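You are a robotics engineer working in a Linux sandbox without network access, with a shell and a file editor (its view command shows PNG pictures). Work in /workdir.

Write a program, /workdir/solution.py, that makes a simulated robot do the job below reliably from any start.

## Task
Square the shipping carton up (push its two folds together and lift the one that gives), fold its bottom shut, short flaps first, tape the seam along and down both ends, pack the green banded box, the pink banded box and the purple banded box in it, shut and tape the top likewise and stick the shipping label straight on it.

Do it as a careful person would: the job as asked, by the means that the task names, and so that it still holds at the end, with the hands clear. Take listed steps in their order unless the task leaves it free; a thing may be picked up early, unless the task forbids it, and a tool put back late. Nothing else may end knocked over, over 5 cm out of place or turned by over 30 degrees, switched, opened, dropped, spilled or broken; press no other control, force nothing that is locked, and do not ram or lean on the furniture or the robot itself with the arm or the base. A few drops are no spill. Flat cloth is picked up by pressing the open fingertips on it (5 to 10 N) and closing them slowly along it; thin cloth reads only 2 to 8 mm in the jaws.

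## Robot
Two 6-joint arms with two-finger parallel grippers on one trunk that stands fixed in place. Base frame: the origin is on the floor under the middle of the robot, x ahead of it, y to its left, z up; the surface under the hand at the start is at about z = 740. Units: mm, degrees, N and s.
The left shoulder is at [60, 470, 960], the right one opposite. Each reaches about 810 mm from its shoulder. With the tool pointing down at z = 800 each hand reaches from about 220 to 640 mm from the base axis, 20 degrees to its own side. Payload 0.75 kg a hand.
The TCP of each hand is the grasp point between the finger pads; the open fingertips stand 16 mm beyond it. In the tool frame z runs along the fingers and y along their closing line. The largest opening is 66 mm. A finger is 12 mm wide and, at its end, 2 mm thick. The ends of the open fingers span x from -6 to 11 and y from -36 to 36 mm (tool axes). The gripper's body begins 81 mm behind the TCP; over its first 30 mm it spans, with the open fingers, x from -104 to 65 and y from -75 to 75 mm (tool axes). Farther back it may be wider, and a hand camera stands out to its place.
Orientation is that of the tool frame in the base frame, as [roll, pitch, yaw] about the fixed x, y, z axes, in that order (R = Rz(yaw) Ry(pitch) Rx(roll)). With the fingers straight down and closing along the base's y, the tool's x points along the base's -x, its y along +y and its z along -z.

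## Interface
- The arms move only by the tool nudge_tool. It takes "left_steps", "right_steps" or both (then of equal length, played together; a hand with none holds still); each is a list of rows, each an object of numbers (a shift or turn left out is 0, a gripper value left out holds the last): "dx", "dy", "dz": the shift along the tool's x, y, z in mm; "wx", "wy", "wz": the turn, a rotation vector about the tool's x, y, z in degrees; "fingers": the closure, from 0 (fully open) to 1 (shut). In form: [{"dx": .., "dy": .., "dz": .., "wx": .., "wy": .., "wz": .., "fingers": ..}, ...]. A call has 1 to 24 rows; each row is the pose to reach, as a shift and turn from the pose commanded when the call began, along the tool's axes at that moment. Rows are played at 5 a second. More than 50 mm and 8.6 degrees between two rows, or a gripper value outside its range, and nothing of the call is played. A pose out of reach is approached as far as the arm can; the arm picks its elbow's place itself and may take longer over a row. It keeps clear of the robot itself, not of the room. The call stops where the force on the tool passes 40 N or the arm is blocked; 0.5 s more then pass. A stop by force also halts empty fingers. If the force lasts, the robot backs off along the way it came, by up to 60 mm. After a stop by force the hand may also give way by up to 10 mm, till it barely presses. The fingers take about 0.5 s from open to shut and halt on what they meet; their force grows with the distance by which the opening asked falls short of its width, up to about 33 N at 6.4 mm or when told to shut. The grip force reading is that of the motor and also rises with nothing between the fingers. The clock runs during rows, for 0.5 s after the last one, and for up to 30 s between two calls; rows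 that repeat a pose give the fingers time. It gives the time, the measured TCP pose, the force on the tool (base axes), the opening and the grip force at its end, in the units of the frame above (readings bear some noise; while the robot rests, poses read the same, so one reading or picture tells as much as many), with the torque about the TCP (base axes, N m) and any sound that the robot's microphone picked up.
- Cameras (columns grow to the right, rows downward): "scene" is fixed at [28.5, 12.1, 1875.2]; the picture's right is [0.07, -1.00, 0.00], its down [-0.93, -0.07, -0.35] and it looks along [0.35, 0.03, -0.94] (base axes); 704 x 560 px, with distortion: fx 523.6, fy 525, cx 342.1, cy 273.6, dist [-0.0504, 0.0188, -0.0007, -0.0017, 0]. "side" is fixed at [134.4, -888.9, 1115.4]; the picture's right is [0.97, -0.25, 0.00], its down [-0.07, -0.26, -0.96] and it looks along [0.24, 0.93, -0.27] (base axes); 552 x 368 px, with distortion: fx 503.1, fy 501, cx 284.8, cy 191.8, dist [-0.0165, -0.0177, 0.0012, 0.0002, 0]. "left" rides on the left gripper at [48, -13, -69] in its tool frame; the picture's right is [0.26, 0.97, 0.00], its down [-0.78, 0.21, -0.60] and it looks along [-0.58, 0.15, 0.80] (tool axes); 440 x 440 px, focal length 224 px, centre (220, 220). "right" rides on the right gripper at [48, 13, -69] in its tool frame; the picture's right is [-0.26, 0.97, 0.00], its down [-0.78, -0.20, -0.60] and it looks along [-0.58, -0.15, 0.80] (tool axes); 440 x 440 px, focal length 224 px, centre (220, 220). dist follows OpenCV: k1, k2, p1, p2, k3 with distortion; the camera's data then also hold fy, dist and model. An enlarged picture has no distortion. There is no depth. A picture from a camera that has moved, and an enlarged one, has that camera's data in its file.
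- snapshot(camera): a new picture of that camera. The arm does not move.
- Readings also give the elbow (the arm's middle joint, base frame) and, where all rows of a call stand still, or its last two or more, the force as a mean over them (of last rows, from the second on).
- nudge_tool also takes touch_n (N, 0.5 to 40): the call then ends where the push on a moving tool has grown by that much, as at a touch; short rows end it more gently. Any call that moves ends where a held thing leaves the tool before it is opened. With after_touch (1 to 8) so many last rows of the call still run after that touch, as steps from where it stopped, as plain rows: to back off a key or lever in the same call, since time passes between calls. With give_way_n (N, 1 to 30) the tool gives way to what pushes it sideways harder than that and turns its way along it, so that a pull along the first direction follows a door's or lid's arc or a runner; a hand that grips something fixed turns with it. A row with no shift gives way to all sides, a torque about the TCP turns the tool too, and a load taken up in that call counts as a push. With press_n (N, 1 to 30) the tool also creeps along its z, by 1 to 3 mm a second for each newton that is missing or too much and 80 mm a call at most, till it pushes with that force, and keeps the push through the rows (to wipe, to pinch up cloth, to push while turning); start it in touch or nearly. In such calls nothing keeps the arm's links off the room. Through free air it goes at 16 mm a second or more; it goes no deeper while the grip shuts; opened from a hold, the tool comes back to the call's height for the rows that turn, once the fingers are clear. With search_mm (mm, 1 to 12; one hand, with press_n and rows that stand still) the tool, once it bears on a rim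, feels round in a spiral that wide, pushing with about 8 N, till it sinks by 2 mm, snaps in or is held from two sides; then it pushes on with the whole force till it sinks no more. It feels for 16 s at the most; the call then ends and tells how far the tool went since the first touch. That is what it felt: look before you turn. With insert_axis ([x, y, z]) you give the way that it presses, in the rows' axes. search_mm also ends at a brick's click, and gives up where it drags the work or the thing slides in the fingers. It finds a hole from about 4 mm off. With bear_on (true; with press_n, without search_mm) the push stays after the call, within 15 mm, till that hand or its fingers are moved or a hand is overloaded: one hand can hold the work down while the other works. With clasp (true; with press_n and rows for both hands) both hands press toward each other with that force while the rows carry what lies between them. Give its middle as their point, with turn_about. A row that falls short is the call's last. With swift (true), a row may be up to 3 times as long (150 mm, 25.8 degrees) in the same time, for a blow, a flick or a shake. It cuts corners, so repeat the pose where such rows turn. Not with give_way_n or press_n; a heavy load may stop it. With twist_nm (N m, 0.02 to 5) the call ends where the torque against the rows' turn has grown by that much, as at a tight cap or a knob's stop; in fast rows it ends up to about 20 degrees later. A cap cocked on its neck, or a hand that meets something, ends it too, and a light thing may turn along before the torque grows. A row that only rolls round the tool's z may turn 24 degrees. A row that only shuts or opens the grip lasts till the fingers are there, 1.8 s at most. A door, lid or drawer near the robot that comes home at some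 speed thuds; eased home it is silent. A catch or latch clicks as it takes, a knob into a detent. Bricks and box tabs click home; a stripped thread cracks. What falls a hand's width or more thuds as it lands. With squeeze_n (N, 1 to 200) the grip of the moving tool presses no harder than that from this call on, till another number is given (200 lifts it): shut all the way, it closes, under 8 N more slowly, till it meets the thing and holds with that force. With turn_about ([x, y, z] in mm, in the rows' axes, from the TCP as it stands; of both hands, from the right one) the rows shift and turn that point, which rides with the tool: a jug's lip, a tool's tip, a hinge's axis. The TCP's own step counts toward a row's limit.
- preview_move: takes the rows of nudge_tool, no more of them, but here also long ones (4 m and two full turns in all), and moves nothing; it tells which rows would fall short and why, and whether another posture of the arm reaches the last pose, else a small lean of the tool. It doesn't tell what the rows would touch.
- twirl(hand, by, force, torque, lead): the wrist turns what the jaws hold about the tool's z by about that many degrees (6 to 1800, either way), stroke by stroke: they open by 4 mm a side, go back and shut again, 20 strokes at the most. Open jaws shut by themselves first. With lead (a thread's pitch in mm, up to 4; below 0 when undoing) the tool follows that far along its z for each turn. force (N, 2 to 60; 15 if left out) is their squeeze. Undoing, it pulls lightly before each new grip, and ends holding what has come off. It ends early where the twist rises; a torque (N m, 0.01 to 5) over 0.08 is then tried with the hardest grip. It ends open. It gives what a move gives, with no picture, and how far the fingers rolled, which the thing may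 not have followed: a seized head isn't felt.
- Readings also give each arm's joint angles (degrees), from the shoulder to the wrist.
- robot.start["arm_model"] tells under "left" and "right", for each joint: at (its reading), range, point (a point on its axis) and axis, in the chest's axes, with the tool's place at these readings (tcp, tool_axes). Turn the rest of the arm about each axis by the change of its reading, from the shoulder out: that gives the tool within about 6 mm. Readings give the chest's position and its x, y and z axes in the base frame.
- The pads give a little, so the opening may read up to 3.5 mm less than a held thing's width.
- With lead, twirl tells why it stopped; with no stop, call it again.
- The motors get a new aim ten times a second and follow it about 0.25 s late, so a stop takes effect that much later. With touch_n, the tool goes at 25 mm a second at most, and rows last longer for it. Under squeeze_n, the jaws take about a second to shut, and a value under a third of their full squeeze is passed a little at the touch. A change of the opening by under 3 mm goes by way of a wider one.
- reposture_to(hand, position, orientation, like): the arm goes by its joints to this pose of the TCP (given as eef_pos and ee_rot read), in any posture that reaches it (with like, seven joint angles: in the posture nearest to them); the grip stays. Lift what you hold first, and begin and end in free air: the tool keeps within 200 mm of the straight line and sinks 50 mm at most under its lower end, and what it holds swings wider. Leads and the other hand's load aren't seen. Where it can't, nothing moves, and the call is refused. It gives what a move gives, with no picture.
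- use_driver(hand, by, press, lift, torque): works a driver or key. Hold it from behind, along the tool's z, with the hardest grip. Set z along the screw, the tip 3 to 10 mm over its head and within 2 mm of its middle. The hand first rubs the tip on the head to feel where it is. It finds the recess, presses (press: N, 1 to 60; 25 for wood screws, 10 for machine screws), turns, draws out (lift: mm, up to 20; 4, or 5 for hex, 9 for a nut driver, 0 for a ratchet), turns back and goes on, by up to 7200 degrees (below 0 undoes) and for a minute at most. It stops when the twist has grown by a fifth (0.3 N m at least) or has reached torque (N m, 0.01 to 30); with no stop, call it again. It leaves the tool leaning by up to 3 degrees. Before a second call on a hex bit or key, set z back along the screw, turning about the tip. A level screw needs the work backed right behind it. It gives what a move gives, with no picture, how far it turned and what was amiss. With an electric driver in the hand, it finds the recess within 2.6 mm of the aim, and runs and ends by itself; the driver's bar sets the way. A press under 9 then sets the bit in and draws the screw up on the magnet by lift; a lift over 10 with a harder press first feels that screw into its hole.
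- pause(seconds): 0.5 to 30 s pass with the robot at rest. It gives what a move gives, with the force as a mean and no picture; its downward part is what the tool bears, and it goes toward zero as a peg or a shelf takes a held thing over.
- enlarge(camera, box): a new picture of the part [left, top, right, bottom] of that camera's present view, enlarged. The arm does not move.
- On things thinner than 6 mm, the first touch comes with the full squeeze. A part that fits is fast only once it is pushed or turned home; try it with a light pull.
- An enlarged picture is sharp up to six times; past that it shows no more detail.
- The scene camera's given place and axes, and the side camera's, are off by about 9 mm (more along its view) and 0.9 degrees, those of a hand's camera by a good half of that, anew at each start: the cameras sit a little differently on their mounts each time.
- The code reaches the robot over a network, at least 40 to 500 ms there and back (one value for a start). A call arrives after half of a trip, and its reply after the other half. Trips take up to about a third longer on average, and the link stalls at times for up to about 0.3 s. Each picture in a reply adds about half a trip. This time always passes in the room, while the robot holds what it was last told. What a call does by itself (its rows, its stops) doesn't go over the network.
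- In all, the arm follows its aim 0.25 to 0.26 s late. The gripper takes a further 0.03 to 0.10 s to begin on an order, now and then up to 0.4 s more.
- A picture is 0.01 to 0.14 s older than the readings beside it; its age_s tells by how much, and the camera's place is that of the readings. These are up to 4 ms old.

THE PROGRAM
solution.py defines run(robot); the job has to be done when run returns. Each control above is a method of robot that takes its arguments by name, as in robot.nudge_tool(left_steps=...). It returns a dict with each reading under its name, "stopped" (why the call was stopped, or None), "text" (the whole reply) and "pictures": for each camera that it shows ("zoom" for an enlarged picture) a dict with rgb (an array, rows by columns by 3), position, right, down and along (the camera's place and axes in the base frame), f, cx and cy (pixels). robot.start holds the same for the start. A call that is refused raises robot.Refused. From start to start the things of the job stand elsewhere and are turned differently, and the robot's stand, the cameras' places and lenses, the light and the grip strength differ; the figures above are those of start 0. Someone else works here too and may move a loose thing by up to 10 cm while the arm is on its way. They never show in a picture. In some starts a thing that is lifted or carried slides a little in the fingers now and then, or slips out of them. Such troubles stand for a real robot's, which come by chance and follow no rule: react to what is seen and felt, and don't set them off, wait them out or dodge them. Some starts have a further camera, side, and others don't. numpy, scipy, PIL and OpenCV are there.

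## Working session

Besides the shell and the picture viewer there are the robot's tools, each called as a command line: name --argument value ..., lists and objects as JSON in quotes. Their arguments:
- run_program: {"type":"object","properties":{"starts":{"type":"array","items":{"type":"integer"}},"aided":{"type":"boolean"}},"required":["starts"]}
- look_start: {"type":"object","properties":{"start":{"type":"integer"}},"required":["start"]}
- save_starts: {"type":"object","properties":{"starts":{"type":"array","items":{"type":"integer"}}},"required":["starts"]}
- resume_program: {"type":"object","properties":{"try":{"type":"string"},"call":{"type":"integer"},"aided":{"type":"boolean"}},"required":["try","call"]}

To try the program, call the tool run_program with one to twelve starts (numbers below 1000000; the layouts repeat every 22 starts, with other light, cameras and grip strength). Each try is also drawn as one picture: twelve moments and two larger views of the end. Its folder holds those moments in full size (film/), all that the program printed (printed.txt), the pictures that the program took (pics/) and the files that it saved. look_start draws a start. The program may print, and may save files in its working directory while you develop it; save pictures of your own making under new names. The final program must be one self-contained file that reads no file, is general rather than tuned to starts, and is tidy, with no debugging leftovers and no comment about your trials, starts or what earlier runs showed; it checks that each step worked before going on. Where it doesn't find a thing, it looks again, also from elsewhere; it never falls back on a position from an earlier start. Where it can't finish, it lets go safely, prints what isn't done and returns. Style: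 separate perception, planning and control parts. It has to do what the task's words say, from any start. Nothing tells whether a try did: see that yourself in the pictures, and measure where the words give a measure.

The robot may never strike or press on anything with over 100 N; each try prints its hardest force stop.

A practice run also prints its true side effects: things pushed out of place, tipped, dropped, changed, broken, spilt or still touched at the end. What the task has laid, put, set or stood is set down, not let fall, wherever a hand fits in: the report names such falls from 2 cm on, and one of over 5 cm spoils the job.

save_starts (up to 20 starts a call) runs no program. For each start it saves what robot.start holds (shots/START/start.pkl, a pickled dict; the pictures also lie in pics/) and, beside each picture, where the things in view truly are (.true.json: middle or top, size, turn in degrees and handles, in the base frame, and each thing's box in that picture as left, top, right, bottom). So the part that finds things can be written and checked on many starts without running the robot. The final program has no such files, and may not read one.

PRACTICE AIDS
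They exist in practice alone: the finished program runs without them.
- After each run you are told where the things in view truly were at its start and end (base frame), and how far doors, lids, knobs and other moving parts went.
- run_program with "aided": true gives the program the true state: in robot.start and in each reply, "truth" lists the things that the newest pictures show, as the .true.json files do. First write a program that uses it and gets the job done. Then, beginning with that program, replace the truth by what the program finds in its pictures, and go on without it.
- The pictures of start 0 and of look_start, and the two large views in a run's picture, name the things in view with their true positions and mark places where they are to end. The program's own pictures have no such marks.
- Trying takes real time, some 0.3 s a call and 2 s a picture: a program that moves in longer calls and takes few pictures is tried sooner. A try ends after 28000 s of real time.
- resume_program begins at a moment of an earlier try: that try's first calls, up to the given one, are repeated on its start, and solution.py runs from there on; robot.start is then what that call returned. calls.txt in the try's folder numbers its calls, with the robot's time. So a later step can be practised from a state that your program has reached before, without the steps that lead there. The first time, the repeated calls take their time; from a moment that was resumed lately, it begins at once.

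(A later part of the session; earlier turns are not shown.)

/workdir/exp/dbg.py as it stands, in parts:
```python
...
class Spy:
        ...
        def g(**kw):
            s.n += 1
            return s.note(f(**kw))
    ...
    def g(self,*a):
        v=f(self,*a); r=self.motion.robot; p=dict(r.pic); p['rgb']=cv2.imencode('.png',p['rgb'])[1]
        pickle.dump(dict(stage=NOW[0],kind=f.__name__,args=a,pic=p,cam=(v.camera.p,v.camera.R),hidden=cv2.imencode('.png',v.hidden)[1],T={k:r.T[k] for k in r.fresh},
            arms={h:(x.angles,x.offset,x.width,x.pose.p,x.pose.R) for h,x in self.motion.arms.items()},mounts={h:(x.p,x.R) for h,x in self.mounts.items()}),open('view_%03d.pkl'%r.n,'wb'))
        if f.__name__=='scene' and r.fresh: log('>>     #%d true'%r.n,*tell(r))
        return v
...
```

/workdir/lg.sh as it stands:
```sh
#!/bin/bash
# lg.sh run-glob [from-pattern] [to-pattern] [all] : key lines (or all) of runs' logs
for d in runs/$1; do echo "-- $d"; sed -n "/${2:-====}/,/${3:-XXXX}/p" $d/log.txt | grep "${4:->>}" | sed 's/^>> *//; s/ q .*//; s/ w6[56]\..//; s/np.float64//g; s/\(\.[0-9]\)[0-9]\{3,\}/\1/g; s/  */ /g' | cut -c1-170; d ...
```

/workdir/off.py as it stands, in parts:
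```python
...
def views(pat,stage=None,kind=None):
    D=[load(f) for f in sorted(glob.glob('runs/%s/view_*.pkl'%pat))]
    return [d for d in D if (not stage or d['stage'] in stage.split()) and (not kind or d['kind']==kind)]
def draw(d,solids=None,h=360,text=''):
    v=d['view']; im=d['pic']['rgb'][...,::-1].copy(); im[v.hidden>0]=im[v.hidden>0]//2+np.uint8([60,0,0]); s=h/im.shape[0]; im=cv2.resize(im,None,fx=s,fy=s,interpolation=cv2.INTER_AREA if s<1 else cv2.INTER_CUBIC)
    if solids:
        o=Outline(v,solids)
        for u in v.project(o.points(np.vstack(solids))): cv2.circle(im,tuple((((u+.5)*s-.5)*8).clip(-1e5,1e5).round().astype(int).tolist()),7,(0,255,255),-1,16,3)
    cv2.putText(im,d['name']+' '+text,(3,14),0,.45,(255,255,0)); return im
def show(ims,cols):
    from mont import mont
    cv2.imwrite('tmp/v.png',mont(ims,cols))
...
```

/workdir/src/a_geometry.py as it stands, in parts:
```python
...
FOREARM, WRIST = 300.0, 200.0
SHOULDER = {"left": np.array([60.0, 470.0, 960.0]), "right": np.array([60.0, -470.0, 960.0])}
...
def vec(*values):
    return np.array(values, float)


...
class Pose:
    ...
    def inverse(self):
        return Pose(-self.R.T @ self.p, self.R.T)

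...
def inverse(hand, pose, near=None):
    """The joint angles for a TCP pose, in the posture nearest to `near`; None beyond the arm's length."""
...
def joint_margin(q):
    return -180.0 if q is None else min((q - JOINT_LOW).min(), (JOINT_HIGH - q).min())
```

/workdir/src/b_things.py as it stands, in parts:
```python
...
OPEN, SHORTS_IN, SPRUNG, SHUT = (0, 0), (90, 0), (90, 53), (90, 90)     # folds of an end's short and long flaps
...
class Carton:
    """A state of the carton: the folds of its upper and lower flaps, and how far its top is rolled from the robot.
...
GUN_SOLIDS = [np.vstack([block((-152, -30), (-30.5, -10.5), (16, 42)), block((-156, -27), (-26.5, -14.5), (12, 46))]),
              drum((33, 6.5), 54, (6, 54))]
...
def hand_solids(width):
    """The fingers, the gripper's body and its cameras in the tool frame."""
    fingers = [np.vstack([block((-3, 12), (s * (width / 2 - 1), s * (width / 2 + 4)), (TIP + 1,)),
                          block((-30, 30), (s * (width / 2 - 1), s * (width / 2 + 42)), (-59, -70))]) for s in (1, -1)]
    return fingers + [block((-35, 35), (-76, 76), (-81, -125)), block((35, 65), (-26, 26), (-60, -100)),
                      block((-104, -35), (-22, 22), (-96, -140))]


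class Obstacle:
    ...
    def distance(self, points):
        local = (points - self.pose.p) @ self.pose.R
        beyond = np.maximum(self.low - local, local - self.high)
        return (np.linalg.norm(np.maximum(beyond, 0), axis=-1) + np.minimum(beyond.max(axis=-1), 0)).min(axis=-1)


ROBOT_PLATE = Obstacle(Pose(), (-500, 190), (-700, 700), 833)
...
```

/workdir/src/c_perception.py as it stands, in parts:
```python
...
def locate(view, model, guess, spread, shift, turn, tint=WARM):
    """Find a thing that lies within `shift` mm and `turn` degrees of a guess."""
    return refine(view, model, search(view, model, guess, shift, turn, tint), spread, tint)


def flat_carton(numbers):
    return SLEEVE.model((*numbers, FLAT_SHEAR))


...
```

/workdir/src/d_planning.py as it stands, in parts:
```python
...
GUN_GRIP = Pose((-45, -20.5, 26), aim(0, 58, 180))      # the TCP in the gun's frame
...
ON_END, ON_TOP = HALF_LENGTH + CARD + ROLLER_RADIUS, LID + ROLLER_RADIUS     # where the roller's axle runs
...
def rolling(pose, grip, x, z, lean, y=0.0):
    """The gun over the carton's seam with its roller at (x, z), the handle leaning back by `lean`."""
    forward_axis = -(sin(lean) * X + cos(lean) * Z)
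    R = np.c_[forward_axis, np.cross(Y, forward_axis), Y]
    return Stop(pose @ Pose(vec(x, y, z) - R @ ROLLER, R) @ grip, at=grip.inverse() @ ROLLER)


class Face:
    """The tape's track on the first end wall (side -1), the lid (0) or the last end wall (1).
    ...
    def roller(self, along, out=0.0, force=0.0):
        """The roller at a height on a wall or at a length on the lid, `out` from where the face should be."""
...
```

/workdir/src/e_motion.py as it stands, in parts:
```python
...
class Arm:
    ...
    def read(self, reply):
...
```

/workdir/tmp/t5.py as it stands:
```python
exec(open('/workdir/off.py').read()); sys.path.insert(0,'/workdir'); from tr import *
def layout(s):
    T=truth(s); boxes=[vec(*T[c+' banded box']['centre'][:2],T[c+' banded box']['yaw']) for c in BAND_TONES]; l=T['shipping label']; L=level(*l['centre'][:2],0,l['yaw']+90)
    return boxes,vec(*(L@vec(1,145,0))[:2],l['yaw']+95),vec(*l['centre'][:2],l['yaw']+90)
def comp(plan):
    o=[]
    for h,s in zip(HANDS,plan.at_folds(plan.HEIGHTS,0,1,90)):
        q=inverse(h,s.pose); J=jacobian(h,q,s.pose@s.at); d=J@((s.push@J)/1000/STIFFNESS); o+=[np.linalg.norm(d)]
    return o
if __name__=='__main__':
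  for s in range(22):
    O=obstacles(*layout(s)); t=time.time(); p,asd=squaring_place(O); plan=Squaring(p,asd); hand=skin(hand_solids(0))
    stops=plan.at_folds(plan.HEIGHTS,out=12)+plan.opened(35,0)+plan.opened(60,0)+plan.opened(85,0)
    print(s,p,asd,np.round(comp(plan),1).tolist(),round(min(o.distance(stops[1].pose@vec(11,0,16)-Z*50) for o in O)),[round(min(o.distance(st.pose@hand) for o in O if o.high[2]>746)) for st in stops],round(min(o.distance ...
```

View /workdir/runs/062_start30/film.png

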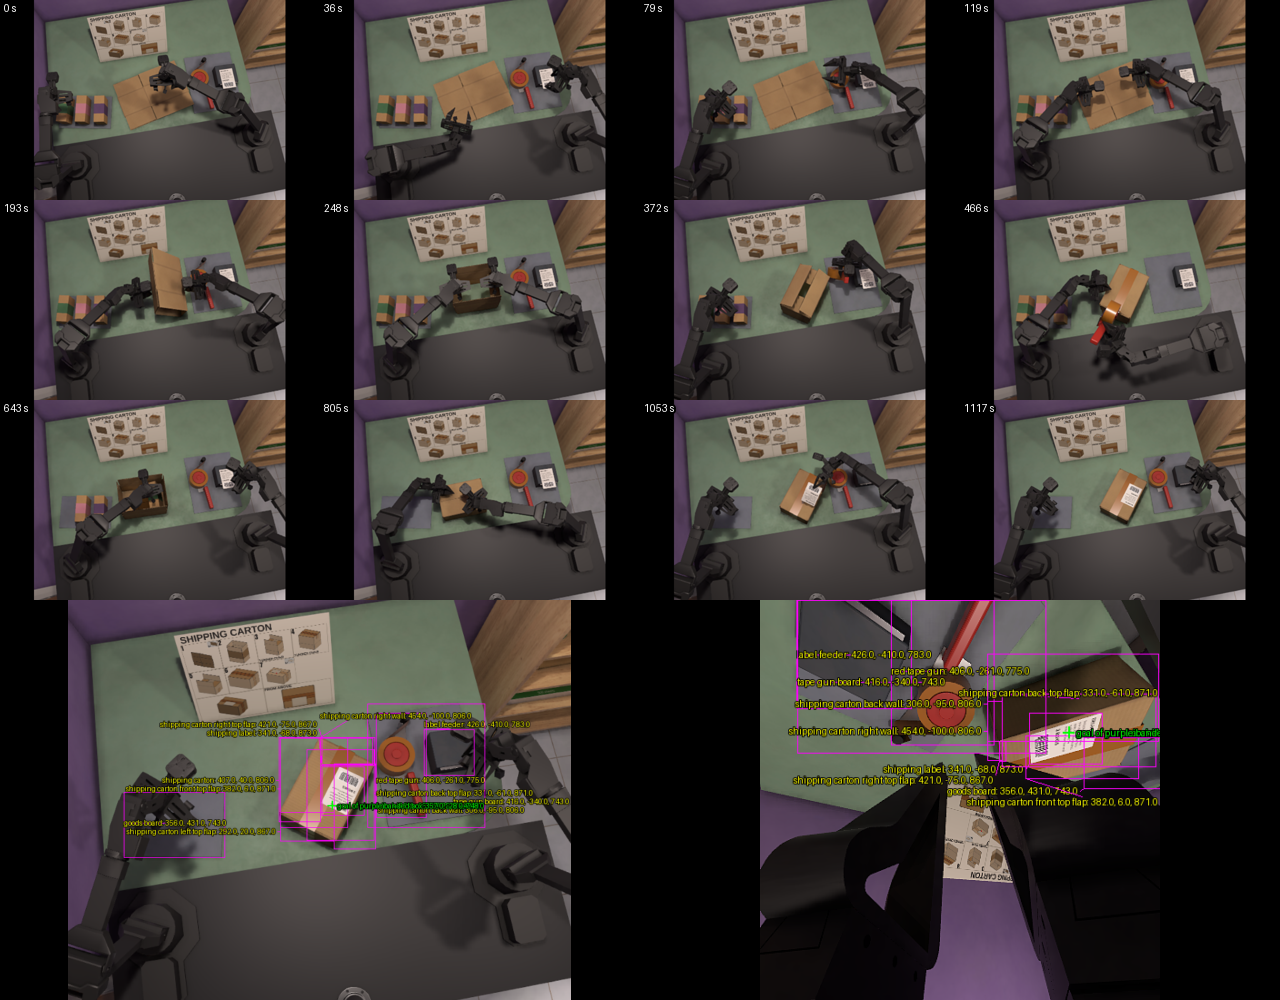

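```bash
cd /workdir && cat > tmp/a.py <<'EOF'
exec(open('/workdir/off.py').read())
D=views('062_start47')[:2]; ims=[]
for d in D:
    t=time.time(); s=locate(d['view'],flat_carton,(410,40,90),(30,30,5),190,60); print(s.numbers,s.in_sight,s.fitting,time.time()-t); ims.append(draw(d,flat_carton(s.numbers),500))
show(ims,2)
EOF
python3 tmp/a.py; ./lg.sh 062_start42 seal2 label . | grep -B6 -A4 '!! #426'
```

```text
[426.1   5.2  80.2] 1.0 0.45272206303724927 2.905928611755371
 #423 t968 r tip 130 162 922 err 1.3 -0.4 4.7 r1.0 F -12 27 -11 w22.2
 #424 t970 r tip 137 157 916 err -0.4 -0.7 3.8 r0.9 F -11 24 -11 w22.2
 !! ['heard: rip']
 #425 t971 r tip 142 152 910 err -0.9 -0.8 7.1 r0.9 F -10 24 -9 w22.2
tape 1 8 out -6 [-1.3 1. 9.4] 22.2 rr
 #426 t974 r tip 197 111 1093 err -67.7 48.4 -188.7 r35.7 F 4 -14 -2 w22.2
!! #426 ['stopped in row 7 (right hand): the force on the tool passed its limit at 40 N (the readings are from after the stop); the commanded pose is now the measured one
 #427 t979 r tip 190 116 1076 err -5.0 0.9 13.9 r1.2 F -2 20 -3 w22.2
 #427 t979 l tip 366 37 881 err 5.9 3.0 -0.0 r1.7 F 2 -1 20 w0.0
 !! ['heard: snap']
 #428 t980 r tip 197 111 1093 err -4.8 -0.5 8.5 r0.2 F -2 6 -9 w22.2Traceback (most recent call last):
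  File "/workdir/tmp/a.py", line 4, in <module>
    t=time.time(); s=locate(d['view'],flat_carton,(410,40,90),(30,30,5),190,60); print(s.numbers,s.in_sight,s.fitting,time.time()-t); ims.append(draw(d,flat_carton(s.numbers),500))
                                                                                                                                                 ~~~~^^^^^^^^^^^^^^^^^^^^^^^^^^^^^^
  File "<string>", line 13, in draw
ValueError: The truth value of an array with more than one element is ambiguous. Use a.any() or a.all()
```

View /workdir/tmp/v.png

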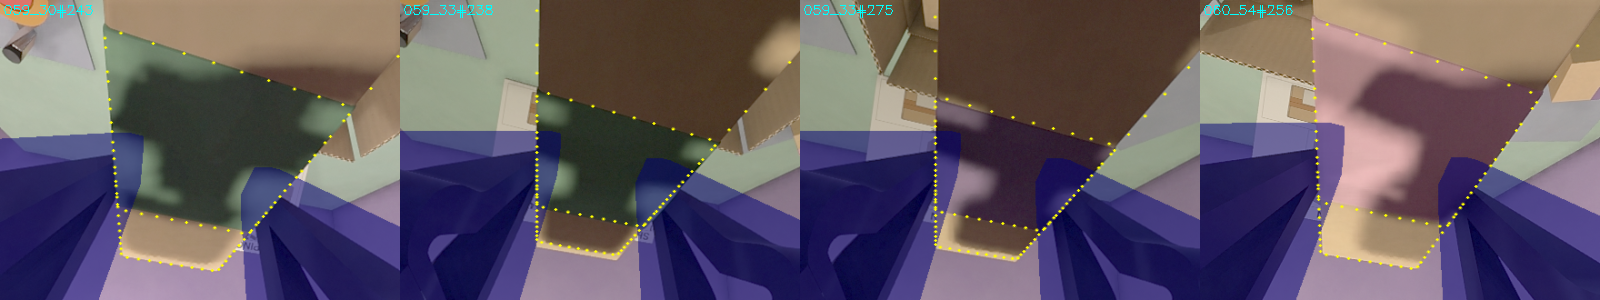

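```bash
cd /workdir && sed -i 's/    if solids:/    if solids is not None:/' off.py && python3 tmp/a.py
```

```text
[426.1   5.2  80.2] 1.0 0.45272206303724927 2.5081045627593994
[425.5   5.1  80.2] 1.0 0.479108635097493 2.366166591644287
```

View /workdir/tmp/v.png

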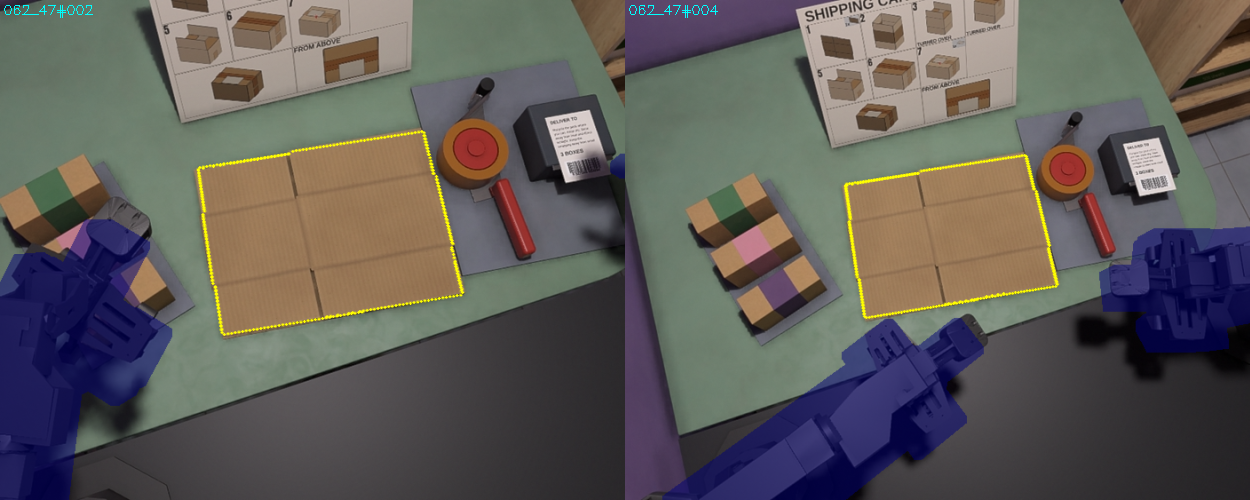

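```bash
cd /workdir && ./lg.sh 062_start54 '==== seal2' 'homed' . | cut -c1-120 | head -30; for s in 30 42 54; do ./lg.sh 062_start$s | grep -E "====|seen" | awk '/====/{printf "\n%s: ",$2;next}{printf "%s %s %s (%s %s)| ",$(NF-5),$(NF-4),$(NF-3),$(NF-1),$NF}' | tr -d '[' | cut -c1-250; done
```

```text
-- runs/062_start54
==== seal2 #351 t806
#352 true [357.4 89.1 806.1] az 87.8 up [ 0 0 100] th 88 leB=90 baT=53 frT=53 leT=89 riT=89
seen [360.6 93.3 88.1 87. ] 1.00 0.98
 #353 t809 l tip 366 256 903 err -0.8 -0.2 -0.4 r0.5 F 2 0 5 w0.0
 #353 t809 r tip 355 -69 903 err 0.4 -1.2 -1.8 r0.4 F -6 -6 2 w0.0
#354 true [357.5 89. 806.1] az 87.8 up [ 0 0 100] th 88 leB=90 riB=90 baT=53 frT=53 leT=89 riT=89
seen [360.7 93.4 88.1 86.8] 1.00 0.96
 #355 t811 l tip 365 240 848 err -0.1 -0.4 1.1 r0.2 F 1 1 4 w0.0
 #355 t811 r tip 356 -53 848 err 0.9 -1.6 -0.4 r0.3 F -7 -7 3 w0.0
 #356 t814 l tip 365 218 848 err 0.9 0.7 -1.8 r1.3 F -9 16 1 w0.0
 #356 t814 r tip 357 -31 848 err 3.4 -1.5 -2.0 r0.6 F -5 -16 3 w0.0
 #357 t820 l tip 253 49 852 err 2.0 5.8 -5.6 r1.0 F -11 18 2 w0.0
 #357 t820 r tip 458 -90 852 err 0.5 -1.5 0.7 r0.9 F -5 -12 1 w0.0
 #358 t820 l tip 249 41 852 err 2.6 6.2 -5.8 r1.3 F -10 18 3 w0.0
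 #358 t820 r tip 461 -91 852 err 0.0 -1.4 1.1 r0.7 F -4 -13 1 w0.0
 #359 t822 l tip 246 35 852 err 2.9 6.1 -6.0 r1.4 F -11 18 2 w0.0
 #359 t822 r tip 461 -90 852 err -0.1 -2.8 0.8 r0.7 F -3 -12 2 w0.0
 #360 t824 l tip 249 41 845 err 1.2 2.4 -3.8 r0.8 F 3 -8 -8 w0.0
 #360 t824 r tip 461 -91 845 err 2.2 -0.6 -0.7 r0.8 F 13 6 -2 w0.0
 #361 t825 l tip 228 54 848 err 3.3 3.1 -3.1 r0.8 F 4 -9 -6 w0.0
 #361 t825 r tip 482 -104 848 err 2.0 -0.6 0.2 r0.6 F -14 -6 2 w0.0
 #362 t827 l tip 217 61 903 err 1.0 2.6 -3.5 r0.8 F 1 -1 -8 w0.0
 #362 t827 r tip 493 -111 903 err 2.5 -1.8 -5.6 r0.8 F 0 1 -6 w0.0
 #363 t831 l tip 320 320 1080 err -1.5 -1.5 2.3 r1.1 F 1 -2 -5 w0.0
 #363 t831 r tip 320 -320 1080 err -3.3 0.3 3.3 r1.2 F 7 4 3 w0.0
#364 true [351.9 -28.4 806.2] az 139.8 up [ 0 0 100] th 88 baT=53 frT=52 leT=89 riT=89
seen [355.5 -24.4 140.5 88.5] 1.00 0.95
 #365 t837 r tip 360 -287 928 err -1.9 -0.8 -1.2 r0.4 F 0 1 5 w46.0
homed [ 388.7 -256. 18.2] [ 390.7 -258.8 9. ] 0.99 0.85

calibrate: 
stock: 
square: 398.3 34.6 103.7 (1.00 1.00)| 398.3 34.3 103.6 (0.57 1.00)| 373.7 34.3 96.9 (0.57 1.00)| 373.8 34.6 97.1 (0.72 1.00)| 384.3 -10.9 89.4 (0.93 1.00)| 
stand: 384.5 -12.7 89.4 (1.00 1.00)| 384.5 -12.7 89.4 (1.00 1.00)| 377.4 22.5 91.3 (1.00 0.89)| 
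bottom: 377.3 22.5 91.2 (1.00 0.91)| 377.2 22.7 91.4 (1.00 0.91)| 382.7 24.5 90.2 (1.00 0.86)| 382.1 24.5 91.4 (1.00 0.84)| 381.9 31.1 93.3 (1.00 0.81)| 
seal: 381.8 31.1 93.3 (1.00 0.81)| 381.8 31.2 93.2 (1.00 0.79)| 356.5 -24.9 145.9 (1.00 0.81)| 356.3 -25. 145.8 (1.00 0.83)| 356. -23.6 145.3 (0.52 0.96)| 
flip: 355.3 -22.4 146.6 (1.00 0.89)| 356.2 -22.2 146. (0.82 0.87)| 375.3 25.6 89.3 (1.00 0.96)| 375.4 25.4 89.5 (1.00 0.96)| 371.3 11.5 90.4 (1.00 0.92)| 
green: 371.4 11.4 90.4 (1.00 0.95)| 371.3 11.3 90.4 (1.00 0.94)| 362.4 97.4 90.3 (1.00 0.99)| 362.3 97.3 90.3 (1.00 1.00)| 362.3 97.4 90.2 (0.43 0.99)| 360.8 96.4 89.7 (1.00 1.00)| 
pink: 360.8 96.5 89.6 (1.00 1.00)| 360.9 96.4 89.6 (1.00 1.00)| 360.6 96.7 89.7 (0.65 0.98)| 360.9 96.6 89.7 (1.00 1.00)| 
purple: 360.8 96.6 89.7 (1.00 1.00)| 360.8 96.6 89.7 (1.00 1.00)| 360.7 96.8 89.7 (0.61 0.99)| 360.9 96.6 89.7 (1.00 1.00)| 
top: 360.9 96.6 89.7 (1.00 1.00)| 360.8 96.7 89.6 (1.00 1.00)| 357.8 101.4 93.7 (1.00 0.98)| 
seal2: 357.7 101.4 93.8 (1.00 0.98)| 357.6 101.5 93.7 (1.00 0.98)| 359.3 -19.6 144.1 (1.00 0.81)| 359.4 -19.7 144. (1.00 0.81)| 358.3 -18.8 144. (0.60 0.95)| 
label: 359.1 -19.1 144.2 (1.00 0.86)| 359.2 -19.3 144. (1.00 0.85)| 358.9 -19.3 144.2 (0.86 0.80)| 359.4 -19.4 144.2 (1.00 0.82)| 
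last: 359.2 -19.3 144.3 (1.00 0.81)| 

calibrate: 
stock: 
square: 426.4 20.4 100.1 (1.00 1.00)| 426.5 20.2 100. (0.57 1.00)| 365.7 33.7 94. (0.56 1.00)| 365.7 33.7 94.1 (0.85 1.00)| 384.4 -14.1 88.9 (0.94 0.99)| 
stand: 384.5 -14.8 88.8 (1.00 1.00)| -14.9 88.8 82. (1.00 0.99)| 376.8 20.7 89.6 (1.00 0.85)| 
bottom: 376.8 20.7 89.6 (1.00 0.85)| 377.1 20.9 89.6 (1.00 0.80)| 380.6 20.6 89.2 (1.00 0.79)| 380.9 20.6 89.8 (1.00 0.78)| 379.1 26.7 91.4 (1.00 0.92)| 
seal: 379.3 26.7 91.3 (1.00 0.96)| 379.3 26.8 91.2 (1.00 0.91)| 355.3 -25.8 145.8 (1.00 0.77)| 355.7 -25.9 145.7 (1.00 0.80)| 354.5 -25.7 146.1 (0.39 0.96)| 
flip: -23.4 145.4 90. (1.00 0.87)| 356.5 -23.8 145.7 (0.93 0.94)| 375.4 25. 91.1 (1.00 0.89)| 375.4 24.7 91. (1.00 0.96)| 370.7 10.8 89.6 (1.00 0.99)| 
green: 370.6 11. 89.6 (1.00 1.00)| 370.4 10.7 89.5 (1.00 0.97)| 361.5 96.1 90. (1.00 0.97)| 361.6 96.1 90. (1.00 0.98)| 361.1 95.7 89.8 (0.24 0.98)| 358.8 94.4 88.8 (1.00 0.97)| 
pink: 358.7 94.4 88.8 (1.00 0.97)| 358.7 94.4 88.8 (1.00 0.97)| 358.7 94.9 88.9 (0.62 0.95)| 358.2 95. 89.1 (1.00 0.97)| 
purple: 358.2 95. 89.1 (1.00 0.98)| 358.2 95. 89.1 (1.00 0.98)| 358.1 95.2 89.1 (0.52 0.97)| 358.2 95. 89.1 (1.00 0.97)| 
top: 358.1 95. 89.1 (1.00 0.98)| 358.2 95. 89.1 (1.00 0.98)| 354.3 98. 93.6 (1.00 0.98)| 
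seal2: 354.2 98. 93.6 (1.00 0.98)| 98.2 93.6 90. (1.00 0.97)| 354.4 -27.7 142.6 (1.00 0.90)| 354.3 -27.6 142.7 (1.00 0.82)| 353.4 -27. 142.7 (0.48 0.93)| 
label: 353.9 -26.9 142.7 (1.00 0.89)| -27.1 142.6 90. (1.00 0.88)| 355. -27.7 142.7 (0.91 0.82)| 354.6 -27.7 142.7 (1.00 0.84)| 
last: 354.3 -27.7 142.9 (1.00 0.90)| 

calibrate: 
stock: 
square: 410.1 92.5 65.9 (1.00 1.00)| 410.2 92.5 65.9 (0.64 1.00)| 363.2 57.7 88.2 (0.58 1.00)| 57.9 88.2 2. (0.83 1.00)| -10.6 89.8 82. (0.93 0.92)| 
stand: 383.3 -12.1 89.8 (0.95 0.89)| 383.4 -12.3 89.8 (1.00 0.91)| 379.1 18.4 92.3 (1.00 0.76)| 
bottom: 379.2 18.4 92.3 (1.00 0.75)| 378.2 18.7 91.5 (1.00 0.81)| 382.9 18. 91.4 (1.00 0.83)| 383. 18.1 91.3 (1.00 0.84)| 382.3 24.5 95.9 (1.00 0.73)| 
seal: 382.4 24.5 95.9 (1.00 0.72)| 382.4 24.9 95.8 (1.00 0.74)| 354. -26.9 149.1 (1.00 0.71)| 354. -26.9 149. (1.00 0.72)| 354.6 -24. 148.3 (0.53 0.82)| 
flip: 354.4 -24. 149.3 (1.00 0.88)| 354.1 -24.3 149.4 (0.88 0.87)| 370. 22.7 92.9 (1.00 0.92)| 370.3 22.5 93.1 (1.00 0.93)| 369. 10.3 88.4 (1.00 0.93)| 
green: 369.2 10.3 88.4 (1.00 0.94)| 369.4 10.3 88.5 (1.00 0.94)| 360.6 93.8 89.1 (1.00 0.98)| 360.6 93.9 89.1 (1.00 0.99)| 360.5 94. 89.3 (0.36 0.89)| 92.2 88. 87. (1.00 0.99)| 
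pink: 358.4 92.2 87.9 (1.00 0.98)| 358.5 92.3 88. (1.00 0.99)| 358.4 92.3 88. (0.87 0.92)| 358. 92.5 88.1 (1.00 0.98)| 
purple: 358.1 92.4 88.1 (1.00 0.97)| 358. 92.5 88. (1.00 0.97)| 358.5 91.6 87.8 (0.61 0.92)| 358.1 92.5 88.1 (1.00 0.97)| 
top: 358.1 92.4 88.1 (1.00 0.97)| 358.2 92.8 88.1 (1.00 0.97)| 93.3 88.1 87. (1.00 0.98)| 
seal2: 93.3 88.1 87. (1.00 0.98)| 360.7 93.4 88.1 (1.00 0.96)| 355.5 -24.4 140.5 (1.00 0.95)| 355.6 -24.5 140.5 (1.00 0.95)| 355.6 -23.3 140. (0.60 0.97)| 355.8 -23.5 140.7 (1.00 0.95)| 355.8 -23.3 140.4 (1.00 0.91)| 355.2 -22.6 140.1 (0.64 0.90)| 35
```

```bash
cd /workdir && cat > tmp/a.py <<'EOF'
exec(open('/workdir/tmp/t5.py').read().split("if __name__")[0])
def dense(solids,n=3):
    return np.unique(np.vstack([(s[:,None]*t+s[None]*(1-t)).reshape(-1,3) for s in solids for t in np.linspace(0,.5,n)]).round(),axis=0)
H=dense(hand_solids(22),2); Gs=np.vstack([dense(GUN_SOLIDS[:1],2),GUN_SOLIDS[1]])
for C in (Carton(SHUT,OPEN),Carton(SHUT,SHUT)):
  print('--')
  for az in (140,144,148,152,156):
    o=[]
    for x,y in((355,-25),(355,-45),(370,-25),(370,-45),(345,-25)):
        pose=C.pose(vec(x,y,az,90)); f,l,la=(Face(pose,GUN_GRIP,s) for s in(-1,0,1)); g=lambda *a,**k:rolling(pose,GUN_GRIP,*a,**k)
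        S=[g(-195,80,-10,y=60),g(-165,40,-30),f.roller(13,15),f.roller(58),g(-136,83,-45),l.roller(-104),l.roller(112),g(126,ON_TOP+4,45),g(146,ON_TOP,62),la.roller(62,15),la.roller(49),la.roller(27),la.roller(8),la.roller(16,24)]
        sl=[606-np.linalg.norm(s.pose@(Z*-WRIST)-SHOULDER['right']) for s in S]; qs=[inverse('right',s.pose) for s in S]
        pl=[min(ROBOT_PLATE.distance(s.pose@H),ROBOT_PLATE.distance(s.pose@GUN_GRIP.inverse()@Gs)) for s in S]
        o.append('sl%4.0f@%-2d pl%3.0f m%4.0f q5%3.0f'%(min(sl),np.argmin(sl),min(pl),min(joint_margin(q) for q in qs),min(abs(q[4]) for q in qs if q is not None)))
    print(az,' | '.join(o))
EOF
python3 tmp/a.py
```

```text
--
140 sl -13@13 pl 52 m-180 q5 35 | sl   7@13 pl 52 m   2 q5 36 | sl  -9@13 pl 52 m-180 q5 36 | sl  10@13 pl 52 m   4 q5 37 | sl -15@13 pl 52 m-180 q5 34
144 sl  15@13 pl 52 m   6 q5 38 | sl  34@13 pl 52 m  13 q5 39 | sl  19@13 pl 52 m   8 q5 39 | sl  38@13 pl 52 m  14 q5 40 | sl  12@13 pl 52 m   5 q5 37
148 sl  34@2  pl 52 m  15 q5 41 | sl  37@2  pl 52 m  16 q5 42 | sl  19@2  pl 52 m  10 q5 43 | sl  22@2  pl 52 m  11 q5 42 | sl  41@13 pl 52 m  14 q5 40
152 sl   7@2  pl 52 m   4 q5 40 | sl  10@2  pl 52 m   6 q5 39 | sl  -8@2  pl 52 m-180 q5 39 | sl  -5@2  pl 52 m-180 q5 38 | sl  17@2  pl 52 m   9 q5 41
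156 sl -20@2  pl 52 m-180 q5 37 | sl -16@2  pl 52 m-180 q5 36 | sl -35@2  pl 52 m-180 q5 36 | sl -31@2  pl 52 m-180 q5 34 | sl -10@2  pl 52 m-180 q5 38
--
140 sl  -5@9  pl 15 m-180 q5 22 | sl  14@9  pl 15 m   2 q5 23 | sl  -2@9  pl 15 m-180 q5 23 | sl  18@9  pl 15 m   4 q5 24 | sl  -8@9  pl 15 m-180 q5 21
144 sl  22@9  pl 15 m   5 q5 26 | sl  42@9  pl 15 m  11 q5 27 | sl  26@9  pl 15 m   7 q5 27 | sl  46@9  pl 15 m  11 q5 28 | sl  20@9  pl 15 m   5 q5 25
148 sl  35@2  pl 15 m   7 q5 30 | sl  38@2  pl 15 m   8 q5 31 | sl  20@2  pl 15 m   3 q5 31 | sl  23@2  pl 15 m   3 q5 32 | sl  45@2  pl 15 m  10 q5 29
152 sl   8@2  pl 15 m  -3 q5 30 | sl  11@2  pl 15 m  -1 q5 29 | sl  -7@2  pl 15 m-180 q5 28 | sl  -4@2  pl 15 m-180 q5 27 | sl  17@2  pl 15 m   2 q5 31
156 sl -19@2  pl 15 m-180 q5 26 | sl -16@2  pl 15 m-180 q5 25 | sl -34@2  pl 15 m-180 q5 24 | sl -30@2  pl 15 m-180 q5 23 | sl  -9@2  pl 15 m-180 q5 27
```

```bash
cd /workdir; cat > tmp/a.py <<'EOF'
exec(open('/workdir/off.py').read())
D=views('062_start30','label last'); print([(d['name'],d['kind']) for d in D])
show([draw(d,None,400) for d in D if d['kind']=='hand' or d['args'][1]<200],4)
EOF
python3 tmp/a.py
```

```text
[('062_30#428', 'scene'), ('062_30#430', 'hand'), ('062_30#441', 'hand'), ('062_30#445', 'scene'), ('062_30#447', 'scene'), ('062_30#452', 'hand'), ('062_30#476', 'scene'), ('062_30#477', 'scene'), ('062_30#478', 'scene'), ('062_30#479', 'scene'), ('062_30#481', 'hand'), ('062_30#484', 'hand')]
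```

View /workdir/tmp/v.png

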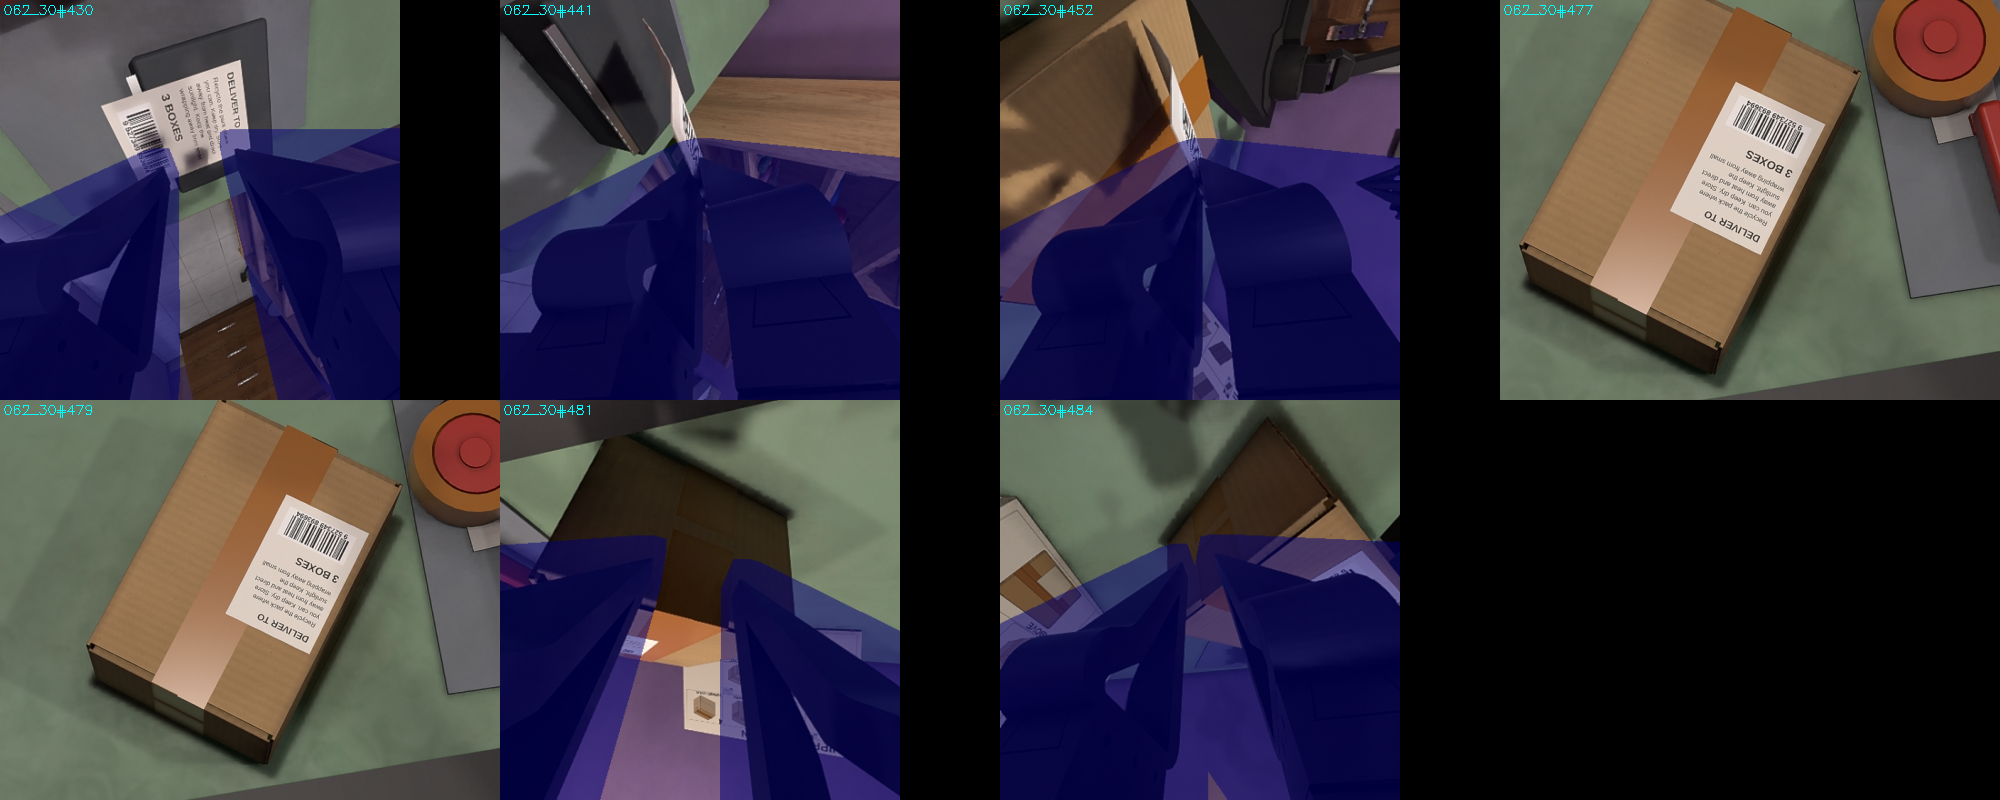

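```bash
cd /workdir && cat > tmp/a.py <<'EOF'
exec(open('/workdir/off.py').read())
ims=[]
for s in (30,42):
    D=views('062_start%d'%s,'label','scene')
    for d in D[1:3]:
        ims.append(draw(d,None,520)); print(d['name'],d['T'].get('label'), d['arms']['right'][3])
show(ims,4)
EOF
python3 tmp/a.py
```

```text
062_30#445 {'name': 'shipping label', 'centre': [428.0, -241.0, 969.0], 'size': [76.0, 114.0, 0.0], 'yaw': 2.0, 'tilt': 62, 'foot_top_z': [911.0, 1026.0]} [ 446.1 -259.4 1012.1]
062_30#447 {'name': 'shipping label', 'centre': [326.0, -60.0, 955.0], 'size': [76.0, 114.0, 0.0], 'yaw': 54.0, 'tilt': 46, 'foot_top_z': [917.0, 993.0]} [359.8 -74.3 991.4]
062_42#460 {'name': 'shipping label', 'centre': [435.0, -238.0, 965.0], 'size': [76.0, 114.0, 0.0], 'yaw': 1.0, 'tilt': 63, 'foot_top_z': [907.0, 1024.0]} [ 445.8 -264.1 1009.2]
062_42#462 {'name': 'shipping label', 'centre': [326.0, -59.0, 954.0], 'size': [76.0, 114.0, 0.0], 'yaw': 53.0, 'tilt': 46, 'foot_top_z': [914.0, 993.0]} [353.9 -84.1 990.2]
```

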